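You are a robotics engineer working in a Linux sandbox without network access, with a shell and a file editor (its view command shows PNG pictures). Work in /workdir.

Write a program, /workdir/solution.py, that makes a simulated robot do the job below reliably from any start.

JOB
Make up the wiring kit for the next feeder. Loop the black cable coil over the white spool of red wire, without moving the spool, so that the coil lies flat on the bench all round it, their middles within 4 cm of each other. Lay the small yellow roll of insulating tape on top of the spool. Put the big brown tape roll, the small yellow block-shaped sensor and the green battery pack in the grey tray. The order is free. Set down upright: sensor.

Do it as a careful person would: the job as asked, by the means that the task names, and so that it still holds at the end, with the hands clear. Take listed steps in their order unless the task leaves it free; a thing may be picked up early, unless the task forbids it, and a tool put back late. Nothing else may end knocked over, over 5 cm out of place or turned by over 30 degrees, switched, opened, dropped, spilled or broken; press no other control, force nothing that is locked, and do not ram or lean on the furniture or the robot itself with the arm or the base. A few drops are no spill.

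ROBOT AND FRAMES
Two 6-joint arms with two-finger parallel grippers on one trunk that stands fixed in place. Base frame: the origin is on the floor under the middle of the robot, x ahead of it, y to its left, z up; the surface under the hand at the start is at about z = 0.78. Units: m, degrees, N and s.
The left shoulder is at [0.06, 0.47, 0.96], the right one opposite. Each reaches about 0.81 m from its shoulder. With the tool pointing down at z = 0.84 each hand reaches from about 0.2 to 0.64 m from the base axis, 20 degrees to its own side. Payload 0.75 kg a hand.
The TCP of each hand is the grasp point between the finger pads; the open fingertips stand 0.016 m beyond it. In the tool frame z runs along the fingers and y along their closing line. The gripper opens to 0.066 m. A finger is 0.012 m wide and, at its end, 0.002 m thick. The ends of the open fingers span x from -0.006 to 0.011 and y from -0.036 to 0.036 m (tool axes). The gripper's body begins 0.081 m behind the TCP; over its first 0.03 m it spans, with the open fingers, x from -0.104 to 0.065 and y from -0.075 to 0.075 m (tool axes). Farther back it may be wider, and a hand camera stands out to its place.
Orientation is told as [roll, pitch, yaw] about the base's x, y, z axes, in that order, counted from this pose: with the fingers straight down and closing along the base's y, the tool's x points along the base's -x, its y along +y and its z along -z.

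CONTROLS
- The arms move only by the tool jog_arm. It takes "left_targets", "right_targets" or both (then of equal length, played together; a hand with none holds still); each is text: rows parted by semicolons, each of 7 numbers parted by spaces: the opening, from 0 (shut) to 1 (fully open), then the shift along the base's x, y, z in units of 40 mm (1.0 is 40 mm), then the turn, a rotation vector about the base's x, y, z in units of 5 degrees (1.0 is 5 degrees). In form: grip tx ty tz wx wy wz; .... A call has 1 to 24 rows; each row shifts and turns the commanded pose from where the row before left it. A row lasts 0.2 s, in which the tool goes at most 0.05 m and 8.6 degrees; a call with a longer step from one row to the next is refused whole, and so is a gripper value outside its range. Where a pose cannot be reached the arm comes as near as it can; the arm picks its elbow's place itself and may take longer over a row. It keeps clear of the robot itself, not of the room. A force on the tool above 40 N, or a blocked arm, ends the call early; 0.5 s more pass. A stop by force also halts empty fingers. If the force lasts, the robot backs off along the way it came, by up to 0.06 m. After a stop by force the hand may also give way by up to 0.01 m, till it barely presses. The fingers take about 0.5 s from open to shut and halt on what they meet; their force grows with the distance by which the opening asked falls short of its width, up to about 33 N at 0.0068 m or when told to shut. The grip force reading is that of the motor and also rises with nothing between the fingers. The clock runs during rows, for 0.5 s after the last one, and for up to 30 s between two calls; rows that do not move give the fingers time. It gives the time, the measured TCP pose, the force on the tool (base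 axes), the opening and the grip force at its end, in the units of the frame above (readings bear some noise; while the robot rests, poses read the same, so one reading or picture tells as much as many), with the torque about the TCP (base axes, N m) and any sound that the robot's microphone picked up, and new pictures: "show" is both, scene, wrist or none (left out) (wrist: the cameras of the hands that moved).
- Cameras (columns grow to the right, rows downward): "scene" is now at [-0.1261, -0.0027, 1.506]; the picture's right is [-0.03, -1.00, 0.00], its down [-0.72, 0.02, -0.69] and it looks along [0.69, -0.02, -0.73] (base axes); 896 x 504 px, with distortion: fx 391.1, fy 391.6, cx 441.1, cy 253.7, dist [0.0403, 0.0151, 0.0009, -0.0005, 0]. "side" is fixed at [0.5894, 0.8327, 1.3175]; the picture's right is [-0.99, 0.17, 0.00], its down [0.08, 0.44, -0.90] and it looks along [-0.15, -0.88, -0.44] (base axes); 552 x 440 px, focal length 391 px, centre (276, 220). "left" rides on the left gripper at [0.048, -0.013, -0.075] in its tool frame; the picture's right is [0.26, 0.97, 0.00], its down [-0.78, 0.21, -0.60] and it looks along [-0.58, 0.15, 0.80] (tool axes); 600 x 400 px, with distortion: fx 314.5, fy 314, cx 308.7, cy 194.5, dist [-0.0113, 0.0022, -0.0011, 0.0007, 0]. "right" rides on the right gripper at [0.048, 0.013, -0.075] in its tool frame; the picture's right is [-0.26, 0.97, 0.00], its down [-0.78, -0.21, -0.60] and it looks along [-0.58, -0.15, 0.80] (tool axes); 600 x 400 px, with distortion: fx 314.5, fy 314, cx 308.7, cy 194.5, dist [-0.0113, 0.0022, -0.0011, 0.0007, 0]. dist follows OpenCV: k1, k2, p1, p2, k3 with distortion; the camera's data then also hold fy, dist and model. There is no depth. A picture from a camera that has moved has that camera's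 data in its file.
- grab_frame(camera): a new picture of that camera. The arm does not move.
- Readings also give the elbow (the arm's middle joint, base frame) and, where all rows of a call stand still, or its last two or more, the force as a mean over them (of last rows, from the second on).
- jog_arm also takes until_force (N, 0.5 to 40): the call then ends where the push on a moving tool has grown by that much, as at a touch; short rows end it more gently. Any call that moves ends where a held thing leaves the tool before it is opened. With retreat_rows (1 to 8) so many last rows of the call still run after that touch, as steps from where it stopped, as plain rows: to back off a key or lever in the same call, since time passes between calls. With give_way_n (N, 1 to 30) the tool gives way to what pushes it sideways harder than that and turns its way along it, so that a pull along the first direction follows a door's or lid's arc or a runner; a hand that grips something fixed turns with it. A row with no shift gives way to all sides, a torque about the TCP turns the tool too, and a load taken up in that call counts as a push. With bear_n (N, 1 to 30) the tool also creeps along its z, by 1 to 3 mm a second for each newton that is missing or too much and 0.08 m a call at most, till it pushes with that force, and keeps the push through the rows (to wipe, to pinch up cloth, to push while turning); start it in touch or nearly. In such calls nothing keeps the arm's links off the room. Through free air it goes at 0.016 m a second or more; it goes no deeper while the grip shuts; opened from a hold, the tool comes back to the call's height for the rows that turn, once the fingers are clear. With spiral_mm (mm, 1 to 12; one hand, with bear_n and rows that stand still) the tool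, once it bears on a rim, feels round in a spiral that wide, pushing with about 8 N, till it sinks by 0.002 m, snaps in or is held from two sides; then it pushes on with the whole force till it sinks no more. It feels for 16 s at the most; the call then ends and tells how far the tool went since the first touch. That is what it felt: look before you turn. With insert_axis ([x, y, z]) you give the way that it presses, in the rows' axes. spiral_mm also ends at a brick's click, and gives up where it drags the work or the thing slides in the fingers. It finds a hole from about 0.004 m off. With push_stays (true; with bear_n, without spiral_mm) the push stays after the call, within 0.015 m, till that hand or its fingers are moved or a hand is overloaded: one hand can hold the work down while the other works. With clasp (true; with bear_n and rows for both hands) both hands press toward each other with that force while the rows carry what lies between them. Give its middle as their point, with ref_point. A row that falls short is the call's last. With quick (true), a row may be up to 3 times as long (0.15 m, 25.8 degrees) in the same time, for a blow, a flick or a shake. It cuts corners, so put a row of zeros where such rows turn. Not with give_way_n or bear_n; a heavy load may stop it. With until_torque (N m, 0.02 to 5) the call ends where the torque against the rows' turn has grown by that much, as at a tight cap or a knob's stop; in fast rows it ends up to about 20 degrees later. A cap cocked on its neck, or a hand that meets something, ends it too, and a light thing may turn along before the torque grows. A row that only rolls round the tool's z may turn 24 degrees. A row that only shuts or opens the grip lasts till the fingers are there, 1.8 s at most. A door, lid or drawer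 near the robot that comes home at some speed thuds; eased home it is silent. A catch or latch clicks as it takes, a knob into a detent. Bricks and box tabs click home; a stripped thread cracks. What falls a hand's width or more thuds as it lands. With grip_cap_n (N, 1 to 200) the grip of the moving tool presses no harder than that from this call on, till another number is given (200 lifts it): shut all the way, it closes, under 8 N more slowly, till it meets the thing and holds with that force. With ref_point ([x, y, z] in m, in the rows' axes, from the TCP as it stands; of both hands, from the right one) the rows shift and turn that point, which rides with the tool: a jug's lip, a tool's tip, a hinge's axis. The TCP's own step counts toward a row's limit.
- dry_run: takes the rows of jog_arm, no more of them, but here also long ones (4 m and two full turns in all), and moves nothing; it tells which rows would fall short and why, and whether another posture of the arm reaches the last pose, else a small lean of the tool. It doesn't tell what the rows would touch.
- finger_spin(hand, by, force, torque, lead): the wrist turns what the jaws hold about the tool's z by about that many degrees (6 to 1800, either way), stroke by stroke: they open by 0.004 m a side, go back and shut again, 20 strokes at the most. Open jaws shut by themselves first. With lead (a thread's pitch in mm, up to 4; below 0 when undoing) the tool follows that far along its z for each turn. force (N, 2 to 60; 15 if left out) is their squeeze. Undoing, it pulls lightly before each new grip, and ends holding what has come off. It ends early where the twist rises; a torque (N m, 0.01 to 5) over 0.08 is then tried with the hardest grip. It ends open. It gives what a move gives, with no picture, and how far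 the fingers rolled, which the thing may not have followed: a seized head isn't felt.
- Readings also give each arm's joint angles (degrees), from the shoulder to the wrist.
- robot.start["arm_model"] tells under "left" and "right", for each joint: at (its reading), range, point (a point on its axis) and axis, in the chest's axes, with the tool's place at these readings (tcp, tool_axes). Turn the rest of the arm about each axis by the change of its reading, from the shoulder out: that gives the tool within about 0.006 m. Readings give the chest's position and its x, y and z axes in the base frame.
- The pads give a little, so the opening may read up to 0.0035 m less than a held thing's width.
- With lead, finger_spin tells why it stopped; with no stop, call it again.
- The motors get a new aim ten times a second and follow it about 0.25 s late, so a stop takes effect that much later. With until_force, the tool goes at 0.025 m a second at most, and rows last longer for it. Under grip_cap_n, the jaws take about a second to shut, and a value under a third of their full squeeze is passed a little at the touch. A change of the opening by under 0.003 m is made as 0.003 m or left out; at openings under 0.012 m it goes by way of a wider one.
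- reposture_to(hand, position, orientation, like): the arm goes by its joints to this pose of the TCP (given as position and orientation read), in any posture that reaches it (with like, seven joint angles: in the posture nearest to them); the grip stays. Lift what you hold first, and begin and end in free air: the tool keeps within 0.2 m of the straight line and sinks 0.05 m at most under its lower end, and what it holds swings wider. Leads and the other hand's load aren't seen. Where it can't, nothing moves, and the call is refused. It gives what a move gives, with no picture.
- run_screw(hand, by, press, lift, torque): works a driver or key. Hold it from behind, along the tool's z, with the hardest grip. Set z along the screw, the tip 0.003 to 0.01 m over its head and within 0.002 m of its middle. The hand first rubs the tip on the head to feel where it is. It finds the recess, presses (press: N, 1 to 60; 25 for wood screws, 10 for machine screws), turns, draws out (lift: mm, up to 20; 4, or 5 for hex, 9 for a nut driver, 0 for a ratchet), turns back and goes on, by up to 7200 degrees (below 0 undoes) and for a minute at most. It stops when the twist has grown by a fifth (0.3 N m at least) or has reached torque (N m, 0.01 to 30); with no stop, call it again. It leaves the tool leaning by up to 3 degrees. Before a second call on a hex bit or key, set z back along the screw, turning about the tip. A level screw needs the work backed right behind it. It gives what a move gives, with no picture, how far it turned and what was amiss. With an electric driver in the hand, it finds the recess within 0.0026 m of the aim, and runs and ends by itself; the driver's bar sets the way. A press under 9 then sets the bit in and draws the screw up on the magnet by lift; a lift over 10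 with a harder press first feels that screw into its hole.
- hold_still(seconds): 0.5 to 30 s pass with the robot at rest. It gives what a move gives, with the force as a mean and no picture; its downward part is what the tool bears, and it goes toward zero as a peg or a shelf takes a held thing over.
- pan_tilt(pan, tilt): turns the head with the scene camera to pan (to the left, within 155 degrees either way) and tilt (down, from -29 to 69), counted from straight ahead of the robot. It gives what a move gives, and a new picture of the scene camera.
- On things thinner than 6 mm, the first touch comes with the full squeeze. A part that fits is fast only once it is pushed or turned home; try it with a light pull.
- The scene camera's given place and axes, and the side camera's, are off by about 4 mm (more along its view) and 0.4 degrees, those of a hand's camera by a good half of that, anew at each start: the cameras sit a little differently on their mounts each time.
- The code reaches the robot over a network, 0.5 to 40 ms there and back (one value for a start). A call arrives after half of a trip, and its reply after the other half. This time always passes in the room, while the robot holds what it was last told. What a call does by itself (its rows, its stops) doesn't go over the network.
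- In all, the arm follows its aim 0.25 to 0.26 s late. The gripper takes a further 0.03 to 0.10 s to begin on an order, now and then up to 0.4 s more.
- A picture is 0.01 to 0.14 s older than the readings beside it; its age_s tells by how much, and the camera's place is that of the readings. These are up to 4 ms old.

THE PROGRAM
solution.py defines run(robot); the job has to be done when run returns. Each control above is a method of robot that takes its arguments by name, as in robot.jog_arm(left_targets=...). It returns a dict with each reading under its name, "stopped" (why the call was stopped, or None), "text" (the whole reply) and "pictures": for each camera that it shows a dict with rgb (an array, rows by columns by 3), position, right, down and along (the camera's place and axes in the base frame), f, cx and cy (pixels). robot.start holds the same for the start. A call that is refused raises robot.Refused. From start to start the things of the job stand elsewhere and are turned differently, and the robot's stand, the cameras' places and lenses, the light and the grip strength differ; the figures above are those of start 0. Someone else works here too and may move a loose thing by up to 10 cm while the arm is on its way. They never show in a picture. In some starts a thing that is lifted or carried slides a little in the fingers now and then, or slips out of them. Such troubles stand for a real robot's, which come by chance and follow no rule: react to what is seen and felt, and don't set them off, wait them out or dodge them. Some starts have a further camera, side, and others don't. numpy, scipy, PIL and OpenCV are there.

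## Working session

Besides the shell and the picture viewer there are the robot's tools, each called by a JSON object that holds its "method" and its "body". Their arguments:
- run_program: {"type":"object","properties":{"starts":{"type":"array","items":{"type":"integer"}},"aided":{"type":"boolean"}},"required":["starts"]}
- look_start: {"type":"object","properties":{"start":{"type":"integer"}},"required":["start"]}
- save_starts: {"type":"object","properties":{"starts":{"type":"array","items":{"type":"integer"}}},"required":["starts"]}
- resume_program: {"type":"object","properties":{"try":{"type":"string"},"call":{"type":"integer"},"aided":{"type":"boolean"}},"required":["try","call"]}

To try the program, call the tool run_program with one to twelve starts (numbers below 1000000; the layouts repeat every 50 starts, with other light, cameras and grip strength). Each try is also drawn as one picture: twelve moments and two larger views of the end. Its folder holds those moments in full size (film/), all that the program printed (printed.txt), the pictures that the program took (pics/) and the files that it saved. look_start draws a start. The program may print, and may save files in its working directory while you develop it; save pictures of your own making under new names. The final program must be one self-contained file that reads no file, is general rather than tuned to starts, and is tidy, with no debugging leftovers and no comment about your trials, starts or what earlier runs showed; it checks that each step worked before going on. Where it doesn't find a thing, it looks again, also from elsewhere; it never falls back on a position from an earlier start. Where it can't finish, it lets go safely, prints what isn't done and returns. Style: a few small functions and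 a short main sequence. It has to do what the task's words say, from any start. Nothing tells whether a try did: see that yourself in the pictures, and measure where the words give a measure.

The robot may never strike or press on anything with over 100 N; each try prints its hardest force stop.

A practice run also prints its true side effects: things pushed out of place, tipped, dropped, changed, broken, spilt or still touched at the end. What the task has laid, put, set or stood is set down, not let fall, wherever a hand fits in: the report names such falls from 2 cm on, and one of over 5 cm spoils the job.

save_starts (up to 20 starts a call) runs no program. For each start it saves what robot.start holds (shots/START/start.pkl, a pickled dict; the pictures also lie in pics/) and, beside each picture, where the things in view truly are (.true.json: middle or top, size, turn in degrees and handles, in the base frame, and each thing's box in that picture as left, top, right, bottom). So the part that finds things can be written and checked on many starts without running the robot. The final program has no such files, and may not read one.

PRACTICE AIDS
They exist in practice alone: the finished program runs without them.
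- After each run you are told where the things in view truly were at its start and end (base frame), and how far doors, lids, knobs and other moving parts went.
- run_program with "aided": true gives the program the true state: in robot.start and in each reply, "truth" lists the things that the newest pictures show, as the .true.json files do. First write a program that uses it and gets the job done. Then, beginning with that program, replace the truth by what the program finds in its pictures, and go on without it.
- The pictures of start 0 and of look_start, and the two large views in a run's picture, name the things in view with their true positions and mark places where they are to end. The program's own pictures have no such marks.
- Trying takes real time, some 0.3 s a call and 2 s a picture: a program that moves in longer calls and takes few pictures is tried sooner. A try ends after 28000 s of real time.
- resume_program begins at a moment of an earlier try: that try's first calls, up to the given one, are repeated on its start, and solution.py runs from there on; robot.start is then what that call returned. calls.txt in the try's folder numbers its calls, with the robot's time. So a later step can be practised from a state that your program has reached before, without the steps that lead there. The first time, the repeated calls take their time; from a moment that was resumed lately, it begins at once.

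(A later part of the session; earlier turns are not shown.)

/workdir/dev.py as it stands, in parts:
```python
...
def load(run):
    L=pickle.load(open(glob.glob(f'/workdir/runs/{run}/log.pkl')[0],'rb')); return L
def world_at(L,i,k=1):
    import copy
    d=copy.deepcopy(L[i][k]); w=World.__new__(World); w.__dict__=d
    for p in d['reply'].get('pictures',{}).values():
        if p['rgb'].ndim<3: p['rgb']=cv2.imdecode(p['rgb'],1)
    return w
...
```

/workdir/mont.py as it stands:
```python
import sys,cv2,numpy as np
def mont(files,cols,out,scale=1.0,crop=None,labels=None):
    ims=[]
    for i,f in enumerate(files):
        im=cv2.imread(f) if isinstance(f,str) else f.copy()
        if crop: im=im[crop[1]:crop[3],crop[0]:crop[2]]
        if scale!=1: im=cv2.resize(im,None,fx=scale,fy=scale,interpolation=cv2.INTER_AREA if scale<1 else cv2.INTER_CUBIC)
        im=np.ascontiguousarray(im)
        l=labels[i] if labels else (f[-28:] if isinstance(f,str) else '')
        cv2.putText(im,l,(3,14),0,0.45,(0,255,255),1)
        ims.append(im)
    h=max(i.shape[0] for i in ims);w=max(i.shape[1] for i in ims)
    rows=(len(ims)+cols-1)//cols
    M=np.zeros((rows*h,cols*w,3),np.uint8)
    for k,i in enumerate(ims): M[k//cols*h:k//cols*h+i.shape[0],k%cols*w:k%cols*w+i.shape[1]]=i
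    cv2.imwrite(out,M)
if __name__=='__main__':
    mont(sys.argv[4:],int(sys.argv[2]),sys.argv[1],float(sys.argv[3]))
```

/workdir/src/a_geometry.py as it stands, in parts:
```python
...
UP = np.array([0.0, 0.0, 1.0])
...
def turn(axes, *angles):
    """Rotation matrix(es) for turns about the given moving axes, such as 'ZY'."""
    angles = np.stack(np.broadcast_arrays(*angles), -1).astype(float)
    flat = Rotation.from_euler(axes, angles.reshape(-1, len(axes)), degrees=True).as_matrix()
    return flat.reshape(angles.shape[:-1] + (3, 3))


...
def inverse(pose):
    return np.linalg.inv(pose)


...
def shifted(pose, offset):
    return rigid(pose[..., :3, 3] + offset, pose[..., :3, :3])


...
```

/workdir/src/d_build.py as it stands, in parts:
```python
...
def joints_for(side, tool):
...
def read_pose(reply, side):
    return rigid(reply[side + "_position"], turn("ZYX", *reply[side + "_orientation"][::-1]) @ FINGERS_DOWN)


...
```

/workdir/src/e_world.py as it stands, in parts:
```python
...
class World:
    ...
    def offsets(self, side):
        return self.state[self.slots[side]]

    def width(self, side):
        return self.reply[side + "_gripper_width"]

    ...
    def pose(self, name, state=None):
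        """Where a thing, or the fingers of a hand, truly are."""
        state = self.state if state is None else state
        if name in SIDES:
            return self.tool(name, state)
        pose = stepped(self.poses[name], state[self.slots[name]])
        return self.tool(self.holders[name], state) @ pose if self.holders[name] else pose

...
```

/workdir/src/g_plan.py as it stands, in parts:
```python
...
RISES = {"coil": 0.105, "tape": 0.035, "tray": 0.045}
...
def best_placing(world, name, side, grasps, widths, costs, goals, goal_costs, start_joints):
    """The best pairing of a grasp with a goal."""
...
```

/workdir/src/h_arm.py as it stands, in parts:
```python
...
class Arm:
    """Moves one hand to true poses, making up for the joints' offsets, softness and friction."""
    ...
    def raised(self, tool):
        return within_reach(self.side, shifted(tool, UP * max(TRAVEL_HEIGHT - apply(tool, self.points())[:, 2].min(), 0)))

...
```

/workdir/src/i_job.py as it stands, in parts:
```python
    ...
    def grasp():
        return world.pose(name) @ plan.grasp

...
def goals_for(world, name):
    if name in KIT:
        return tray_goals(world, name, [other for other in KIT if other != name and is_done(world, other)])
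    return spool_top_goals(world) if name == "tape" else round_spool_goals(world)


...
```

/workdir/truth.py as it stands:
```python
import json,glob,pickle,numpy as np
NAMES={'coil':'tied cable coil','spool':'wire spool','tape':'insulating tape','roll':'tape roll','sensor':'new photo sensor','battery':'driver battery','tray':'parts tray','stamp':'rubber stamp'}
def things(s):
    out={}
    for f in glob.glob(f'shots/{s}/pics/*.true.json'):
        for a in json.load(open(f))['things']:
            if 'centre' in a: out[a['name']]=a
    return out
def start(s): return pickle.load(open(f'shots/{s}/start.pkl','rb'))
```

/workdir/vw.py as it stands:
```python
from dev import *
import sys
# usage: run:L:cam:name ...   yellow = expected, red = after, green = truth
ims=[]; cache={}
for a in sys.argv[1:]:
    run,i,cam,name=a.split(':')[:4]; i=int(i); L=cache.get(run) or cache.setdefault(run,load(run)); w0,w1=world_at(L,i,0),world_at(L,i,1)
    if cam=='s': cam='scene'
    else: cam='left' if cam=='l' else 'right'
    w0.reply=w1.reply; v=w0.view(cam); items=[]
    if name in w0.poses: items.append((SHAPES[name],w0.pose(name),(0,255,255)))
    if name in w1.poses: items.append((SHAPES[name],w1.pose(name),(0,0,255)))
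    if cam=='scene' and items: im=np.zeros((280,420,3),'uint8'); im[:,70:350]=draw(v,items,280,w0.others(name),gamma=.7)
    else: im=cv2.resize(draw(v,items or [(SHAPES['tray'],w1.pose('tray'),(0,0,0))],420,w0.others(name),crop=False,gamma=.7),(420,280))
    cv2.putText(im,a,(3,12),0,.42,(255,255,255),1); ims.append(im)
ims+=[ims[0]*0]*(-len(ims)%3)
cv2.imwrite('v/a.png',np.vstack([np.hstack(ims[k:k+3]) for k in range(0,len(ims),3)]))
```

{"method": "run_program", "body": {"starts": [2,4,6,7,9,10,11,12], "aided": true}}

```text
start 2: the program ran to its end; ended at 373 s after 206 calls; force stops 2, the hardest at 40 N; side effects: none; picture: runs/012_start2/film.png
truly, at the start (base frame, m): tied cable coil middle [0.492, -0.366, 0.805], turned 83.0 degrees; assembly bench near end top [0.65, -0.2, 0.78], turned 180.0 degrees; insulating tape middle [0.354, -0.177, 0.789], turned -151.0 degrees; wire spool middle [0.468, -0.122, 0.812], turned 180.0 degrees; tape roll middle [0.338, 0.132, 0.804], turned 113.0 degrees; parts tray top [0.659, 0.155, 0.784], turned -73.0 degrees; new photo sensor middle [0.274, 0.351, 0.797], turned 126.0 degrees; driver battery middle [0.506, 0.244, 0.804], turned -43.0 degrees; rubber stamp middle [0.45, 0.45, 0.819], turned 180.0 degrees; parts tray middle [0.659, 0.155, 0.795], turned -73.0 degrees; pliers middle [0.699, 0.357, 0.788], turned 180.0 degrees
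truly, at the end (base frame, m): tied cable coil middle [0.471, -0.126, 0.805], turned 56.0 degrees; assembly bench near end top [0.65, -0.2, 0.78], turned 180.0 degrees; insulating tape middle [0.467, -0.122, 0.853], turned -149.0 degrees; wire spool middle [0.468, -0.122, 0.812], turned 180.0 degrees; tape roll middle [0.659, 0.126, 0.807], turned 151.0 degrees; parts tray top [0.659, 0.155, 0.784], turned -73.0 degrees; new photo sensor middle [0.601, 0.196, 0.8], turned 106.0 degrees; driver battery middle [0.657, 0.206, 0.807], turned -10.0 degrees; test feeder plug middle [0.45, -0.6, 0.828], turned 180.0 degrees; ink pad middle [0.41, 0.62, 0.788], turned 180.0 degrees; rubber stamp middle [0.45, 0.45, 0.819], turned 180.0 degrees; test feeder outfeed shaft middle [0.504, -0.827, 0.896], turned to 0.0 degrees (shut 0.0, open 360.0); test feeder outfeed shaft middle [0.539, -0.827, 0.913], turned to 0.0 degrees (shut 0.0, open 360.0); test feeder outfeed shaft middle [0.575, -0.827, 0.931], turned to 0.0 degrees (shut 0.0, open 360.0); test feeder gate knob middle [0.6, -0.858, 1.138], turned to 90.0 degrees (shut 0.0, open 180.0); test feeder outfeed shaft middle [0.611, -0.827, 0.949], turned to 0.0 degrees (shut 0.0, open 360.0)
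truly, parts that move: test feeder outfeed shaft turns from 0 (shut) to 360 (open) degrees: 0 at the start, 0 to 0 on the way, 0 at the end; test feeder outfeed shaft turns from 0 (shut) to 360 (open) degrees: 0 at the start, 0 to 0 on the way, 0 at the end; test feeder gate knob turns from 0 (shut) to 180 (open) degrees: 90 at the start, 90 to 90 on the way, 90 at the end; test feeder gate slides from 0 (shut) to 8 (open) mm: 3.7 at the start, 3.7 to 3.7 on the way, 3.7 at the end; test feeder outfeed shaft turns from 0 (shut) to 360 (open) degrees: 0 at the start, 0 to 0 on the way, 0 at the end; test feeder outfeed shaft turns from 0 (shut) to 360 (open) degrees: 0 at the start, 0 to 0 on the way, 0 at the end; test feeder outfeed shaft turns from 0 (shut) to 360 (open) degrees: 0 at the start, 0 to 0 on the way, 0 at the end; test feeder outfeed shaft turns from 0 (shut) to 360 (open) degrees: 0 at the start, 0 to 0 on the way, 0 at the end

start 4: the program ran to its end; ended at 255 s after 141 calls; force stops 12, the hardest at 40 N; side effects: coil is still touched; picture: runs/012_start4/film.png
truly, at the start (base frame, m): tied cable coil middle [0.45, -0.32, 0.805], turned -180.0 degrees; assembly bench near end top [0.65, -0.15, 0.78], turned -180.0 degrees; insulating tape middle [0.435, -0.147, 0.789], turned -147.0 degrees; wire spool middle [0.602, -0.07, 0.812], turned -180.0 degrees; tape roll middle [0.38, 0.199, 0.804], turned 72.0 degrees; parts tray top [0.6, 0.147, 0.784], turned -107.0 degrees; new photo sensor middle [0.393, 0.291, 0.797], turned 15.0 degrees; driver battery middle [0.523, 0.458, 0.804], turned -83.0 degrees; parts tray middle [0.6, 0.147, 0.795], turned -107.0 degrees
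truly, at the end (base frame, m): tied cable coil middle [0.591, -0.077, 0.864], turned 89.0 degrees; assembly bench near end top [0.65, -0.15, 0.78], turned -180.0 degrees; insulating tape middle [0.603, -0.064, 0.853], turned -104.0 degrees; wire spool middle [0.602, -0.07, 0.812], turned 180.0 degrees; tape roll middle [0.38, 0.199, 0.804], turned 72.0 degrees; parts tray top [0.606, 0.154, 0.784], turned -103.0 degrees; new photo sensor middle [0.393, 0.291, 0.797], turned 15.0 degrees; driver battery middle [0.523, 0.458, 0.804], turned -83.0 degrees; rubber stamp middle [0.45, 0.5, 0.819], turned -180.0 degrees; parts tray middle [0.606, 0.154, 0.795], turned -103.0 degrees; ink pad middle [0.41, 0.67, 0.788], turned -180.0 degrees; test feeder plug middle [0.45, -0.55, 0.828], turned -180.0 degrees; test feeder cord middle [0.694, -0.527, 0.79]
truly, parts that move: test feeder outfeed shaft turns from 0 (shut) to 360 (open) degrees: 0 at the start, 0 to 0 on the way, 0 at the end; test feeder outfeed shaft turns from 0 (shut) to 360 (open) degrees: 0 at the start, 0 to 0 on the way, 0 at the end; test feeder gate knob turns from 0 (shut) to 180 (open) degrees: 90 at the start, 90 to 90 on the way, 90 at the end; test feeder gate slides from 0 (shut) to 8 (open) mm: 3.7 at the start, 3.7 to 3.7 on the way, 3.7 at the end; test feeder outfeed shaft turns from 0 (shut) to 360 (open) degrees: 0 at the start, 0 to 0 on the way, 0 at the end; test feeder outfeed shaft turns from 0 (shut) to 360 (open) degrees: 0 at the start, 0 to 0 on the way, 0 at the end; test feeder outfeed shaft turns from 0 (shut) to 360 (open) degrees: 0 at the start, 0 to 0 on the way, 0 at the end; test feeder outfeed shaft turns from 0 (shut) to 360 (open) degrees: 0 at the start, 0 to 0 on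 the way, 0 at the end

start 6: the program ran to its end; ended at 377 s after 200 calls; force stops 0; side effects: none; picture: runs/012_start6/film.png
truly, at the start (base frame, m): tied cable coil middle [0.45, -0.32, 0.805], turned -180.0 degrees; assembly bench near end top [0.65, -0.15, 0.78], turned -180.0 degrees; insulating tape middle [0.32, -0.03, 0.789], turned 77.0 degrees; wire spool middle [0.448, -0.098, 0.812], turned -180.0 degrees; tape roll middle [0.386, 0.176, 0.804], turned -134.0 degrees; parts tray top [0.621, 0.164, 0.784], turned 37.0 degrees; new photo sensor middle [0.274, 0.315, 0.797], turned -172.0 degrees; driver battery middle [0.547, 0.448, 0.804], turned 31.0 degrees; parts tray middle [0.621, 0.164, 0.795], turned 37.0 degrees; rubber stamp middle [0.45, 0.5, 0.819], turned -180.0 degrees; pliers middle [0.699, 0.408, 0.788], turned 180.0 degrees
truly, at the end (base frame, m): tied cable coil middle [0.447, -0.103, 0.805], turned 150.0 degrees; assembly bench near end top [0.65, -0.15, 0.78], turned -180.0 degrees; insulating tape middle [0.448, -0.098, 0.853], turned 61.0 degrees; wire spool middle [0.448, -0.098, 0.812], turned 180.0 degrees; tape roll middle [0.643, 0.188, 0.807], turned -107.0 degrees; parts tray top [0.621, 0.164, 0.784], turned 37.0 degrees; new photo sensor middle [0.562, 0.174, 0.8], turned -143.0 degrees; driver battery middle [0.59, 0.123, 0.807], turned -43.0 degrees; test feeder plug middle [0.45, -0.55, 0.828], turned -180.0 degrees; rubber stamp middle [0.45, 0.5, 0.819], turned -180.0 degrees; ink pad middle [0.41, 0.67, 0.788], turned -180.0 degrees; test feeder outfeed shaft middle [0.504, -0.777, 0.896], turned to 0.0 degrees (shut 0.0, open 360.0); test feeder outfeed shaft middle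 [0.539, -0.777, 0.913], turned to 0.0 degrees (shut 0.0, open 360.0); test feeder outfeed shaft middle [0.576, -0.777, 0.931], turned to 0.0 degrees (shut 0.0, open 360.0); test feeder gate knob middle [0.601, -0.808, 1.138], turned to 90.0 degrees (shut 0.0, open 180.0); test feeder outfeed shaft middle [0.611, -0.777, 0.949], turned to 0.0 degrees (shut 0.0, open 360.0)
truly, parts that move: test feeder outfeed shaft turns from 0 (shut) to 360 (open) degrees: 0 at the start, 0 to 0 on the way, 0 at the end; test feeder outfeed shaft turns from 0 (shut) to 360 (open) degrees: 0 at the start, 0 to 0 on the way, 0 at the end; test feeder outfeed shaft turns from 0 (shut) to 360 (open) degrees: 0 at the start, 0 to 0 on the way, 0 at the end; test feeder outfeed shaft turns from 0 (shut) to 360 (open) degrees: 0 at the start, 0 to 0 on the way, 0 at the end; test feeder gate knob turns from 0 (shut) to 180 (open) degrees: 90 at the start, 90 to 90 on the way, 90 at the end; test feeder outfeed shaft turns from 0 (shut) to 360 (open) degrees: 0 at the start, 0 to 0 on the way, 0 at the end

start 7: the program ran to its end; ended at 435 s after 236 calls; force stops 8, the hardest at 40 N; side effects: none; picture: runs/012_start7/film.png
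truly, at the start (base frame, m): tied cable coil middle [0.546, -0.313, 0.805], turned 176.0 degrees; assembly bench near end top [0.65, -0.2, 0.78], turned -180.0 degrees; insulating tape middle [0.305, -0.167, 0.789], turned 176.0 degrees; wire spool middle [0.56, -0.071, 0.812], turned -180.0 degrees; tape roll middle [0.297, 0.011, 0.804], turned 128.0 degrees; parts tray top [0.627, 0.123, 0.784], turned 141.0 degrees; new photo sensor middle [0.364, 0.252, 0.797], turned 73.0 degrees; driver battery middle [0.453, 0.278, 0.804], turned 92.0 degrees; rubber stamp middle [0.45, 0.45, 0.819], turned -180.0 degrees; parts tray middle [0.627, 0.123, 0.795], turned 141.0 degrees
truly, at the end (base frame, m): tied cable coil middle [0.559, -0.074, 0.805], turned -168.0 degrees; assembly bench near end top [0.65, -0.2, 0.78], turned -180.0 degrees; insulating tape middle [0.556, -0.071, 0.853], turned 148.0 degrees; wire spool middle [0.56, -0.071, 0.812], turned 180.0 degrees; tape roll middle [0.653, 0.104, 0.807], turned -153.0 degrees; parts tray top [0.627, 0.123, 0.784], turned 141.0 degrees; new photo sensor middle [0.558, 0.13, 0.8], turned 113.0 degrees; driver battery middle [0.597, 0.169, 0.807], turned 23.0 degrees; test feeder plug middle [0.45, -0.6, 0.828], turned -180.0 degrees; rubber stamp middle [0.45, 0.45, 0.819], turned -180.0 degrees; ink pad middle [0.41, 0.62, 0.788], turned -180.0 degrees; test feeder outfeed shaft middle [0.504, -0.827, 0.896], turned to 0.0 degrees (shut 0.0, open 360.0); test feeder outfeed shaft middle [0.539, -0.827, 0.913], turned to 0.0 degrees (shut 0.0, open 360.0); test feeder outfeed shaft middle [0.576, -0.827, 0.931], turned to 0.0 degrees (shut 0.0, open 360.0); test feeder gate knob middle [0.601, -0.858, 1.138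], turned to 90.0 degrees (shut 0.0, open 180.0); test feeder outfeed shaft middle [0.611, -0.827, 0.949], turned to 0.0 degrees (shut 0.0, open 360.0)
truly, parts that move: test feeder outfeed shaft turns from 0 (shut) to 360 (open) degrees: 0 at the start, 0 to 0 on the way, 0 at the end; test feeder outfeed shaft turns from 0 (shut) to 360 (open) degrees: 0 at the start, 0 to 0 on the way, 0 at the end; test feeder outfeed shaft turns from 0 (shut) to 360 (open) degrees: 0 at the start, 0 to 0 on the way, 0 at the end; test feeder outfeed shaft turns from 0 (shut) to 360 (open) degrees: 0 at the start, 0 to 0 on the way, 0 at the end; test feeder outfeed shaft turns from 0 (shut) to 360 (open) degrees: 0 at the start, 0 to 0 on the way, 0 at the end; test feeder gate knob turns from 0 (shut) to 180 (open) degrees: 90 at the start, 90 to 90 on the way, 90 at the end; test feeder gate slides from 0 (shut) to 8 (open) mm: 3.7 at the start, 3.7 to 3.7 on the way, 3.7 at the end

start 9: the program ran to its end; ended at 355 s after 195 calls; force stops 10, the hardest at 40 N; side effects: none; picture: runs/012_start9/film.png
truly, at the start (base frame, m): tied cable coil middle [0.348, -0.386, 0.805], turned -88.0 degrees; assembly bench near end top [0.65, -0.2, 0.78], turned -180.0 degrees; insulating tape middle [0.434, -0.194, 0.789], turned -176.0 degrees; wire spool middle [0.375, -0.062, 0.812], turned -180.0 degrees; tape roll middle [0.299, 0.208, 0.804], turned 177.0 degrees; parts tray top [0.649, 0.127, 0.784], turned -92.0 degrees; new photo sensor middle [0.267, 0.307, 0.797], turned -144.0 degrees; driver battery middle [0.409, 0.319, 0.804], turned 154.0 degrees; rubber stamp middle [0.45, 0.45, 0.819], turned -180.0 degrees; parts tray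 middle [0.649, 0.127, 0.795], turned -92.0 degrees
truly, at the end (base frame, m): tied cable coil middle [0.375, -0.067, 0.805], turned -14.0 degrees; assembly bench near end top [0.65, -0.2, 0.78], turned -180.0 degrees; insulating tape middle [0.377, -0.061, 0.853], turned -163.0 degrees; wire spool middle [0.375, -0.062, 0.812], turned -180.0 degrees; tape roll middle [0.299, 0.208, 0.804], turned 177.0 degrees; parts tray top [0.649, 0.127, 0.784], turned -92.0 degrees; new photo sensor middle [0.611, 0.184, 0.8], turned -94.0 degrees; driver battery middle [0.668, 0.175, 0.807], turned -5.0 degrees; parts tray middle [0.649, 0.127, 0.795], turned -92.0 degrees; pliers middle [0.699, 0.358, 0.788], turned 180.0 degrees; spanner middle [0.85, 0.25, 0.784], turned -150.0 degrees; test feeder plug middle [0.45, -0.6, 0.828], turned -180.0 degrees; rubber stamp middle [0.45, 0.45, 0.819], turned -180.0 degrees; test record pad middle [0.67, 0.5, 0.783], turned -180.0 degrees; test feeder outfeed shaft middle [0.504, -0.827, 0.896], turned to 0.0 degrees (shut 0.0, open 360.0); test feeder outfeed shaft middle [0.539, -0.827, 0.913], turned to 0.0 degrees (shut 0.0, open 360.0)
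truly, parts that move: test feeder outfeed shaft turns from 0 (shut) to 360 (open) degrees: 0 at the start, 0 to 0 on the way, 0 at the end; test feeder outfeed shaft turns from 0 (shut) to 360 (open) degrees: 0 at the start, 0 to 0 on the way, 0 at the end; test feeder gate knob turns from 0 (shut) to 180 (open) degrees: 90 at the start, 90 to 90 on the way, 90 at the end; test feeder gate slides from 0 (shut) to 8 (open) mm: 3.7 at the start, 3.7 to 3.7 on the way, 3.7 at the end; test feeder outfeed shaft turns from 0 (shut) to 360 (open) degrees: 0 at the start, 0 to 0 on the way, 0 at the end; test feeder outfeed shaft turns from 0 (shut) to 360 (open) degrees: 0 at the start, 0 to 0 on the way, 0 at the end; test feeder outfeed shaft turns from 0 (shut) to 360 (open) degrees: 0 at the start, 0 to 0 on the way, 0 at the end

start 10: the program ran to its end; ended at 322 s after 170 calls; force stops 11, the hardest at 40 N; side effects: battery is still touched; picture: runs/012_start10/film.png
truly, at the start (base frame, m): tied cable coil middle [0.4, -0.42, 0.805], turned -180.0 degrees; assembly bench near end top [0.6, -0.25, 0.78], turned -180.0 degrees; insulating tape middle [0.368, -0.238, 0.789], turned 25.0 degrees; wire spool middle [0.495, -0.209, 0.812], turned -180.0 degrees; tape roll middle [0.381, 0.056, 0.804], turned 86.0 degrees; parts tray top [0.577, 0.023, 0.784], turned -132.0 degrees; new photo sensor middle [0.277, 0.169, 0.797], turned -128.0 degrees; driver battery middle [0.3, 0.296, 0.804], turned 50.0 degrees; parts tray middle [0.577, 0.023, 0.795], turned -132.0 degrees; rubber stamp middle [0.4, 0.4, 0.819], turned -180.0 degrees; pliers middle [0.649, 0.308, 0.788], turned 180.0 degrees
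truly, at the end (base frame, m): tied cable coil middle [0.491, -0.205, 0.805], turned -138.0 degrees; assembly bench near end top [0.6, -0.25, 0.78], turned -180.0 degrees; insulating tape middle [0.497, -0.209, 0.853], turned 12.0 degrees; wire spool middle [0.495, -0.209, 0.812], turned -180.0 degrees; tape roll middle [0.381, 0.056, 0.804], turned 86.0 degrees; parts tray top [0.577, 0.023, 0.784], turned -131.0 degrees; new photo sensor middle [0.51, 0.01, 0.8], turned -133.0 degrees; driver battery middle [0.551, -0.015, 0.894], turned -40.0 degrees; parts tray middle [0.577, 0.023, 0.795], turned -131.0 degrees; test feeder plug middle [0.4, -0.65, 0.828], turned -180.0 degrees; spanner middle [0.8, 0.2, 0.784], turned -150.0 degrees; pliers middle [0.649, 0.308, 0.788], turned 180.0 degrees; test feeder outfeed shaft middle [0.454, -0.877, 0.896], turned to 0.0 degrees (shut 0.0, open 360.0); test feeder outfeed shaft middle [0.489, -0.877, 0.913], turned to 0.0 degrees (shut 0.0, open 360.0); oil can middle [0.98, -0.1, 0.873], turned -180.0 degrees; test feeder outfeed shaft middle [0.526, -0.877, 0.931], turned to 0.0 degrees (shut 0.0, open 360.0)
truly, parts that move: test feeder outfeed shaft turns from 0 (shut) to 360 (open) degrees: 0 at the start, 0 to 0 on the way, 0 at the end; test feeder outfeed shaft turns from 0 (shut) to 360 (open) degrees: 0 at the start, 0 to 0 on the way, 0 at the end; test feeder gate slides from 0 (shut) to 8 (open) mm: 3.7 at the start, 3.7 to 3.7 on the way, 3.7 at the end; test feeder outfeed shaft turns from 0 (shut) to 360 (open) degrees: 0 at the start, 0 to 0 on the way, 0 at the end; test feeder outfeed shaft turns from 0 (shut) to 360 (open) degrees: 0 at the start, 0 to 0 on the way, 0 at the end

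start 11: the program ran to its end; ended at 370 s after 193 calls; force stops 0; side effects: none; picture: runs/012_start11/film.png
truly, at the start (base frame, m): tied cable coil middle [0.395, -0.407, 0.805], turned -90.0 degrees; assembly bench near end top [0.6, -0.25, 0.78], turned -180.0 degrees; insulating tape middle [0.36, -0.244, 0.789], turned 92.0 degrees; wire spool middle [0.48, -0.223, 0.812], turned -180.0 degrees; tape roll middle [0.297, 0.072, 0.804], turned -101.0 degrees; parts tray top [0.536, 0.005, 0.784], turned -172.0 degrees; new photo sensor middle [0.287, 0.217, 0.797], turned -176.0 degrees; driver battery middle [0.377, 0.311, 0.804], turned 137.0 degrees; parts tray middle [0.536, 0.005, 0.795], turned -172.0 degrees; rubber stamp middle [0.4, 0.4, 0.819], turned -180.0 degrees; pliers middle [0.649, 0.308, 0.788], turned 180.0 degrees
truly, at the end (base frame, m): tied cable coil middle [0.483, -0.222, 0.805], turned -62.0 degrees; assembly bench near end top [0.6, -0.25, 0.78], turned -180.0 degrees; insulating tape middle [0.481, -0.223, 0.853], turned 76.0 degrees; wire spool middle [0.48, -0.223, 0.812], turned 180.0 degrees; tape roll middle [0.572, 0.016, 0.807], turned -150.0 degrees; parts tray top [0.536, 0.005, 0.784], turned -172.0 degrees; new photo sensor middle [0.478, 0.041, 0.8], turned -173.0 degrees; driver battery middle [0.49, -0.015, 0.807], turned 123.0 degrees; test feeder plug middle [0.4, -0.65, 0.828], turned -180.0 degrees; ink pad middle [0.36, 0.57, 0.788], turned -180.0 degrees; rubber stamp middle [0.4, 0.4, 0.819], turned -180.0 degrees; test feeder outfeed shaft middle [0.454, -0.877, 0.896], turned to 0.0 degrees (shut 0.0, open 360.0); test feeder outfeed shaft middle [0.489, -0.877, 0.913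], turned to 0.0 degrees (shut 0.0, open 360.0); test feeder outfeed shaft middle [0.526, -0.877, 0.931], turned to 0.0 degrees (shut 0.0, open 360.0); test feeder outfeed shaft middle [0.561, -0.877, 0.949], turned to 0.0 degrees (shut 0.0, open 360.0); test record pad middle [0.62, 0.59, 0.783], turned -180.0 degrees
truly, parts that move: test feeder outfeed shaft turns from 0 (shut) to 360 (open) degrees: 0 at the start, 0 to 0 on the way, 0 at the end; test feeder outfeed shaft turns from 0 (shut) to 360 (open) degrees: 0 at the start, 0 to 0 on the way, 0 at the end; test feeder gate slides from 0 (shut) to 8 (open) mm: 3.7 at the start, 3.7 to 3.7 on the way, 3.7 at the end; test feeder outfeed shaft turns from 0 (shut) to 360 (open) degrees: 0 at the start, 0 to 0 on the way, 0 at the end; test feeder outfeed shaft turns from 0 (shut) to 360 (open) degrees: 0 at the start, 0 to 0 on the way, 0 at the end; test feeder outfeed shaft turns from 0 (shut) to 360 (open) degrees: 0 at the start, 0 to 0 on the way, 0 at the end; test feeder outfeed shaft turns from 0 (shut) to 360 (open) degrees: 0 at the start, 0 to 0 on the way, 0 at the end; test feeder outfeed shaft turns from 0 (shut) to 360 (open) degrees: 0 at the start, 0 to 0 on the way, 0 at the end

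start 12: the program ran to its end; ended at 375 s after 200 calls; force stops 0; side effects: tape was dropped, not set down; tape roll was let fall 12 cm into its place; picture: runs/012_start12/film.png
truly, at the start (base frame, m): tied cable coil middle [0.451, -0.371, 0.805], turned 7.0 degrees; assembly bench near end top [0.6, -0.2, 0.78], turned 180.0 degrees; insulating tape middle [0.271, -0.125, 0.789], turned -103.0 degrees; wire spool middle [0.461, -0.17, 0.812], turned 180.0 degrees; tape roll middle [0.349, 0.123, 0.804], turned -67.0 degrees; parts tray top [0.608, 0.023, 0.784], turned -9.0 degrees; new photo sensor middle [0.301, 0.303, 0.797], turned 57.0 degrees; driver battery middle [0.451, 0.294, 0.804], turned 140.0 degrees; parts tray middle [0.608, 0.023, 0.795], turned -9.0 degrees; rubber stamp middle [0.4, 0.45, 0.819], turned 180.0 degrees
truly, at the end (base frame, m): tied cable coil middle [0.461, -0.173, 0.805], turned 4.0 degrees; assembly bench near end top [0.6, -0.2, 0.78], turned 180.0 degrees; insulating tape middle [0.461, -0.17, 0.853], turned -114.0 degrees; wire spool middle [0.461, -0.17, 0.812], turned 180.0 degrees; tape roll middle [0.619, 0.06, 0.807], turned 15.0 degrees; parts tray top [0.572, 0.049, 0.784], turned -3.0 degrees; new photo sensor middle [0.523, 0.093, 0.8], turned -3.0 degrees; driver battery middle [0.513, 0.035, 0.807], turned 98.0 degrees; test feeder plug middle [0.4, -0.6, 0.828], turned 180.0 degrees; rubber stamp middle [0.4, 0.45, 0.819], turned 180.0 degrees; ink pad middle [0.36, 0.62, 0.788], turned 180.0 degrees; test feeder outfeed shaft middle [0.454, -0.827, 0.896], turned to 0.0 degrees (shut 0.0, open 360.0); test feeder outfeed shaft middle [0.489, -0.827, 0.913], turned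 to 0.0 degrees (shut 0.0, open 360.0); test feeder outfeed shaft middle [0.525, -0.827, 0.931], turned to 0.0 degrees (shut 0.0, open 360.0); test feeder outfeed shaft middle [0.561, -0.827, 0.949], turned to 0.0 degrees (shut 0.0, open 360.0); test feeder gate middle [0.574, -0.827, 1.171], slid to 0.0037 (shut 0.0, open 0.008)
truly, parts that move: test feeder outfeed shaft turns from 0 (shut) to 360 (open) degrees: 0 at the start, 0 to 0 on the way, 0 at the end; test feeder outfeed shaft turns from 0 (shut) to 360 (open) degrees: 0 at the start, 0 to 0 on the way, 0 at the end; test feeder gate knob turns from 0 (shut) to 180 (open) degrees: 90 at the start, 90 to 90 on the way, 90 at the end; test feeder gate slides from 0 (shut) to 8 (open) mm: 3.7 at the start, 3.7 to 3.7 on the way, 3.7 at the end; test feeder outfeed shaft turns from 0 (shut) to 360 (open) degrees: 0 at the start, 0 to 0 on the way, 0 at the end; test feeder outfeed shaft turns from 0 (shut) to 360 (open) degrees: 0 at the start, 0 to 0 on the way, 0 at the end; test feeder outfeed shaft turns from 0 (shut) to 360 (open) degrees: 0 at the start, 0 to 0 on the way, 0 at the end; test feeder outfeed shaft turns from 0 (shut) to 360 (open) degrees: 0 at the start, 0 to 0 on the way, 0 at the end
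```

```bash
cd /workdir; python3 sm.py 012
```

```text
== 012_start10 
  tape r1.5 t-0 w0.0136 down[e(1,3,0 tilt 0/2) low0.3 t0.2] 
  coil r2.7 t-0 w0.0504 sag8 down[e(0,4,4 tilt 1/2) low0.6 t1.1] 
  sensor l1.6 t23 w0.0388 down[e(-2,5,1,1d tilt 0/2) low-0.1 t0.9] 
  battery l2.2 t38 w0.0444 !! 115 (left hand): the force on the tool passed its limit at 40 N !! 121 (left hand): the force on the tool passed its limit at 40 N !! 124 (left hand): the force on the tool passed its limit at 40 N !! 129 (left hand): the force on the tool passed its limit at 40 N !! 134 (left hand): the force on the tool passed its limit at 40 N !! 140 (left hand): the force on the tool passed its limit at 40 N !! 146 (left hand): the force on the tool passed its limit at 40 N !! 152 (left hand): the force on the tool passed its limit at 40 N !! 157 (left hand): the force on the tool passed its limit at 40 N !! 162 (left hand): the force on the tool passed its limit at 40 N !! 168 (left hand): the force on the tool passed its limit at 40 N <not done: ['battery', 'roll']> <cpu 77 calls 170 looks 38>
== 012_start11 
  tape r1.5 t-0 L2:tape@s:moved0.75/1.0e(-4,6,1) <the tape is not where it was (moved)> 
  tape r1.4 t-0 w0.013 down[e(-3,3,0 tilt 0/1) low-0.3 t0.5] 
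  coil r2.5 t8 w0.0468 sag14 down[e(-5,2,0 tilt 0/1) low0.3 t0.6] 
  sensor l0.5 t-7 w0.0387 down[e(-5,2,0,-0d tilt 1/1) low-0.1 t0.5] 
  battery l1.4 t23 w0.0445 {c136 miss 1.2 -0.9 10.9} down[e(-3,-3,-1,-1d tilt 0/1) low-2.0 t0.3] 
  roll l1.9 t35 w0.0126 down[e(-4,0,-1 tilt 0/2) low-1.1 t0.7] <not done: []> <cpu 74 calls 193 looks 45>
== 012_start12 
  tray l1.4 t20 w0.0025 down[ low0.1 t0.6] 
  tape r1.5 t-0 w0.0137 down[e(0,-4,1 tilt 0/1) low1.6 t0.2] 
  coil r2.7 t8 w0.05 sag13 down[e(2,-4,-2 tilt 1/2) low-2.6 t1.6] 
  sensor l1.0 t15 w0.0391 down[e(2,0,6,-1d tilt 0/2) low3.8 t0.9] 
  battery l0.9 t23 w0.0446 down[e(1,-5,0,-1d tilt 0/1) low-1.5 t0.7] 
  roll l2.2 t35 w0.0139 L40:roll@l*:moved0.75/0.6e(1,-3,1 tilt 1/1) L41:roll@l*:moved0.36/0.6e(23,-17,-6 tilt 13/14) !! 195 (left hand): the held thing left the tool [] L42:roll@s:found0.75/0.9e(3,-4,1) <not done: []> <cpu 76 calls 200 looks 44>
== 012_start2 
  tape r1.5 t-0 w0.0128 down[e(-5,2,0 tilt 0/1) low-0.7 t0.5] 
  coil r2.6 t-0 w0.0487 L12:coil@s*:moved0.60/0.8e(-1,5,5 tilt 6/11) sag15 down[e(-4,2,1 tilt 1/3) low-1.5 t1.7] 
  sensor l0.7 t15 w0.0389 down[e(-4,-3,1,-0d tilt 0/1) low0.4 t0.6] 
  battery l1.1 t23 w0.0447 {c140 miss 2.3 0. 6.6} down[e(2,-3,0,0d tilt 1/1) low0.8 t0.6] !! 155 (left hand): the force on the tool passed its limit at 40 N 
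  roll l2.3 t35 L33:roll@s:moved0.79/1.0e(-1,0,0) <the roll is not where it was (moved)> 
  roll l2.2 t35 w0.0139 down[e(-1,-2,1) low-0.8 t0.7] !! 199 (left hand): the force on the tool passed its limit at 40 N <not done: []> <cpu 78 calls 206 looks 42>
== 012_start4 
  tray l0.2 t-0 w0.0023 down[ low0.7 t0.4] 
  tape r3.3 t35 w0.0159 down[e(0,4,-1) low-1.2 t0.8] 
  coil r2.7 t-8 w0.0502 !! 74 (right hand): the force on the tool passed its limit at 40 N !! 80 (right hand): the force on the tool passed its limit at 40 N !! 86 (right hand): the force on the tool passed its limit at 40 N !! 92 (right hand): the force on the tool passed its limit at 40 N !! 98 (right hand): the force on the tool passed its limit at 40 N !! 104 (right hand): the force on the tool passed its limit at 40 N !! 110 (right hand): the force on the tool passed its limit at 40 N !! 116 (right hand): the force on the tool passed its limit at 40 N !! 122 (right hand): the force on the tool passed its limit at 40 N !! 128 (right hand): the force on the tool passed its limit at 40 N !! 134 (right hand): the force on the tool passed its limit at 40 N !! 139 (right hand): the force on the tool passed its limit at 40 N <not done: ['coil', 'sensor', 'battery', 'roll']> <cpu 48 calls 141 looks 29>
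== 012_start6 
  tape r1.5 t-0 w0.0136 down[e(-3,4,0 tilt 0/1) low-0.2 t0.3] 
  coil r2.7 t-0 L10:coil@s:moved0.76/0.8e(-3,1,-2) <the coil is not where it was (moved)> 
  coil r2.1 t-0 w0.0462 sag13 down[e(-2,3,-3 tilt 1/1) low-0.6 t0.4] 
  sensor l0.4 t8 w0.0388 down[e(-1,0,2,0d tilt 0/1) low0.7 t0.7] 
  battery l0.9 t23 w0.0444 down[e(3,-3,1,0d tilt 0/3) low1.6 t0.5] 
  roll l0.7 t20 w0.0115 down[e(2,-2,1) low-0.2 t0.7] <not done: []> <cpu 88 calls 200 looks 44>
== 012_start7 
  tape r2.6 t20 w0.014 down[e(-1,0,-1) low-0.9 t0.4] 
  coil r2.7 t8 w0.0505 L12:coil@s*:moved0.63/0.6e(-6,4,0 tilt 6/8) sag12 down[e(-5,2,0 tilt 0/2) low0.7 t0.6] 
  sensor l1.2 t15 w0.0188 down[e(-2,-2,1,1d tilt 0/1) low-0.0 t0.8] 
  battery l2.1 t22 w0.0444 !! 131 (left hand): the force on the tool passed its limit at 40 N !! 136 (left hand): the force on the tool passed its limit at 40 N !! 141 (left hand): the force on the tool passed its limit at 40 N !! 147 (left hand): the force on the tool passed its limit at 40 N !! 152 (left hand): the force on the tool passed its limit at 40 N !! 157 (left hand): the force on the tool passed its limit at 40 N !! 161 (left hand): the force on the tool passed its limit at 40 N !! 165 (left hand): the force on the tool passed its limit at 40 N down[e(3,-1,-3,-0d tilt 0/1) low-4.1 t0.9] 
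  roll l2.4 t35 w0.0125 down[e(0,-1,-1 tilt 0/1) low-1.6 t0.9] <not done: []> <cpu 95 calls 236 looks 48>
== 012_start9 
  tape r1.5 t-0 w0.0136 down[e(0,-1,-1 tilt 0/1) low-2.0 t0.4] 
  coil r2.5 t-0 w0.0462 L12:coil@s*:moved0.68/0.5e(-3,-1,-2 tilt 8/12) sag15 down[e(-3,-1,-1 tilt 1/1) low0.5 t0.4] 
  sensor l1.1 t15 w0.0388 down[e(-4,-2,1,2d tilt 0/2) low0.0 t1.2] 
  battery l2.7 t-30 w0.0444 !! 132 (left hand): the force on the tool passed its limit at 40 N !! 138 (left hand): the force on the tool passed its limit at 40 N !! 143 (left hand): the force on the tool passed its limit at 40 N !! 147 (left hand): the force on the tool passed its limit at 40 N !! 150 (left hand): the force on the tool passed its limit at 40 N !! 153 (left hand): the force on the tool passed its limit at 40 N !! 157 (left hand): the force on the tool passed its limit at 40 N !! 161 (left hand): the force on the tool passed its limit at 40 N !! 165 (left hand): the force on the tool passed its limit at 40 N !! 171 (left hand): the force on the tool passed its limit at 40 N down[e(-3,-2,-2,-0d tilt 0/1) low-2.7 t0.5] <not done: ['roll']> <cpu 74 calls 195 looks 39>
```

```bash
cd /workdir; export OMP_NUM_THREADS=1; grep -A12 'PLAN roll' runs/012_start12/out.txt | sed -E 's/(spoo|coil|tape|stam|batt|sens|tray)@[^ ]* //g' | cut -c1-200; python3 vw.py 012_start12:{39,40,41}:l:roll 012_start12:{39,40,41}:s:roll; cat > t16.py <<'EOF'
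from dev import *
for r,side in(('012_start10','left'),('012_start4','right'),('012_start7','left'),('012_start9','left'),('012_start2','left')):
    L=load(r); o=[]
    for a,b in L:
        q=joints_for(side,read_pose(b['reply'],side)); F=np.array(b['reply'][side+'_contact_force']); u=turn('Z',q[0]).T@F
        if q[2]<42: o.append(f"{q[1]:.0f}/{q[2]:.0f}:{u[0]:.0f},{u[2]:.0f}")
    print(r,' '.join(o))
EOF
python3 t16.py; grep -hE 'PLAN (batt|coil)' runs/012_start{10,4,7,9}/out.txt
```

```text
PLAN roll left cost 2.2 tilt 35 w 0.013 q [-34.  20.  34.   0.  41.  -1.] goal [0.608 0.044 0.784]
  L37 c178 t329 l roll@s:0.80/1.0 roll@l:0.87/0.5e(1,-2,0) sens@l:0.46/0.5e(2,-2,2,0d)
  L38 c181 t335 l roll@s:0.80/0.9 roll@l:0.73/0.6e(2,-3,0) tray@l:0.59/0.3e(2,-3,0,-1d)
  L39 c184 t340 l roll@s:0.76/0.7 roll@l:0.73/0.5e(1,-3,0)
    shut c185 width 0.0139 20.8
  L40 c188 t348 l roll@l*:moved0.75/0.6e(1,-3,1 tilt 1/1)
  L41 c193 t358 l roll@l*:moved0.36/0.6e(23,-17,-6 tilt 13/14)
    !! 195 stopped in row 5 (left hand): the held thing left the tool; the commanded pose is now the measured one []
the left arm stopped: stopped in row 5 (left hand): the held thing left the tool; the commanded pose is now the measured one
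  L42 c199 t372 survey roll@s:found0.75/0.9e(3,-4,1) sens@s:0.61/1.0
  L43 c200 t375 survey roll@s:0.76/0.9 sens@s:0.61/1.0
not done: []
cpu 76 calls 200 looks 44
012_start10 30/40:7,6 29/42:3,4 25/25:-23,-8 24/17:-16,-10 25/18:-11,-11 24/20:16,-0 24/20:-17,-2 23/19:-22,-3 23/18:-37,-8 24/18:-30,-8 22/17:26,0
012_start4 27/34:4,5 29/38:25,-3 29/38:-24,-1 28/39:-1,5 31/31:-22,-9 31/30:-25,-10 31/30:-22,-10 31/30:-24,-11 31/30:-22,-10 31/29:-16,-12 31/29:-21,-11 31/28:-15,-11 31/28:-22,-12 31/28:-23,-12 31/31:-26,-11
012_start7 31/41:-0,4 30/41:-6,3 27/42:-4,3 24/18:-36,-8 24/17:-31,-9 25/18:3,-2 25/21:-34,-9 24/16:20,4 29/14:35,6 28/34:-34,-5 26/34:-31,-2 24/36:-31,-1 35/42:25,-2 25/32:8,4 23/32:5,4 21/35:5,5
012_start9 28/35:26,-4 27/36:-31,-0 25/39:6,5 24/20:-35,-8 23/19:-38,-8 27/16:34,3 29/14:-5,-11 27/35:-26,-1 26/36:7,4 23/37:-26,1
012_start2 28/34:9,5 27/37:-13,2 25/39:-21,1 35/42:30,1 23/24:21,-5 22/25:-38,-4 21/31:8,3 21/21:11,5 20/25:-20,0 18/26:-38,-1
PLAN coil right cost 2.7 tilt -0 w 0.050 q [45. 39. 69. -9. 61.  5.] goal [ 0.492 -0.202  0.78 ]
PLAN battery left cost 2.2 tilt 38 w 0.045 q [-47.  21.  39.  12.  36. -19.] goal [ 0.556 -0.019  0.784]
PLAN coil right cost 2.7 tilt -8 w 0.050 q [35. 28. 47.  2. 63. 79.] goal [ 0.596 -0.067  0.78 ]
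PLAN coil right cost 2.7 tilt 8 w 0.050 q [37. 36. 63.  1. 55. 81.] goal [ 0.554 -0.075  0.78 ]
PLAN battery left cost 2.1 tilt 22 w 0.045 q [-36.  23.  38.  21.  65. -66.] goal [0.597 0.169 0.784]
PLAN coil right cost 2.5 tilt -0 w 0.050 q [ 55.  55.  99.  -2.  38. -78.] goal [ 0.371 -0.068  0.78 ]
PLAN battery left cost 2.7 tilt -30 w 0.045 q [-31.  21.  36.  20.  50. 139.] goal [0.664 0.176 0.784]
```

View /workdir/v/a.png

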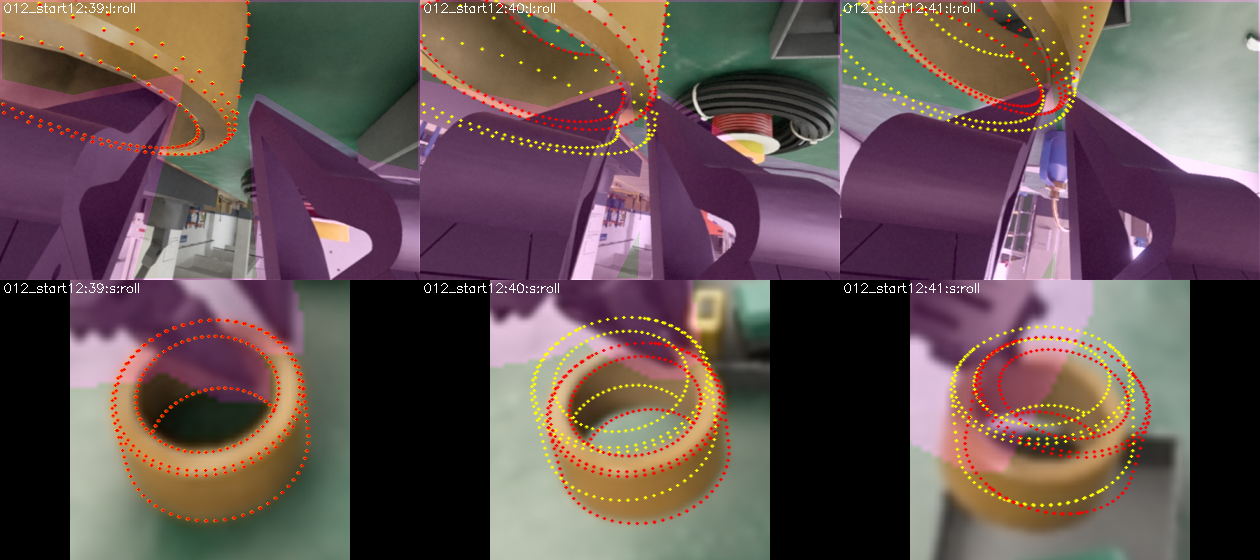

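```bash
cd /workdir; export OMP_NUM_THREADS=1; cat > t17.py <<'EOF'
from dev import *
for r,side,name in(('012_start10','left','battery'),('012_start7','left','battery'),('012_start4','right','coil')):
    L=load(r); i=[k for k in range(len(L)) if L[k][1]['holders'].get(name)][0]; w=world_at(L,i)
    class R: pass
    arm=Arm(R(),w,side); grasp=inverse(w.pose(name))@arm.tool
    p=best_placing(w,name,side,grasp[None],np.array([w.width(side)]),np.zeros(1),*goals_for(w,name),joints_for(side,arm.tool)[None])
    t=p.goal@grasp; h=shifted(t,UP*RISES.get(name,.065))
    print(r,i,round(p.cost,1),'now',joints_for(side,arm.tool).round(),'goal',joints_for(side,t).round(),'hover',joints_for(side,h).round(),'raised',joints_for(side,arm.raised(h)).round(),arm.raised(h)[2,3]-t[2,3],'off',w.offsets(side).round(1))
    print([joints_for(side,read_pose(L[k][1]['reply'],side)).round().astype(int).tolist() for k in (i+1,i+2,i+3)], L[i+1][1]['reply'][side+'_joint angles'])
EOF
python3 t17.py
```

```text
012_start10 28 1.5 now [ -60.   78.  113.   36.   73. -126.] goal [-46.  21.  38.  10.  36. -16.] hover [-46.  26.  35.   9.  44. -14.] raised [-46.  27.  30.   8.  51. -13.] 0.10647274021530428 off [ 0.2 -0.  -0.2  1.   1.9 -0. ]
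[[-47, 25, 25, 6, 53, -12], [-46, 24, 17, 3, 61, -6], [-46, 25, 18, 4, 63, -7]] [46.5, 54.1, 0.0, 35.8, -5.9, 53.4, 11.8]
012_start7 28 1.9 now [ -34.   50.   66.   18.   89. -129.] goal [-36.  22.  36.  21.  67. -66.] hover [-36.  26.  30.  20.  75. -63.] raised [-36.  26.  23.  20.  82. -60.] 0.10622449466682038 off [-1.3  0.1  0.1  2.7 -0.8 -0.5]
[[-34, 24, 18, 15, 88, -58], [-34, 24, 17, 15, 89, -54], [-34, 25, 18, 14, 89, -51]] [34.0, 54.9, 0.0, 29.3, -15.0, 88.0, 58.1]
012_start4 17 1.8 now [  8.  51.  67.   6.  78. -39.] goal [35. 29. 50.  2. 61. 79.] hover [35. 35. 41.  2. 76. 79.] raised [35. 35. 40.  2. 76. 79.] 0.10849999999999993 off [ 0.   0.1  0.3  0.8 -0.6  0.2]
[[35, 31, 31, 0, 86, 80], [35, 31, 30, -1, 88, 80], [35, 31, 30, -1, 88, 81]] [35.1, 47.6, 0.0, 42.4, -0.2, 86.1, 79.7]
```

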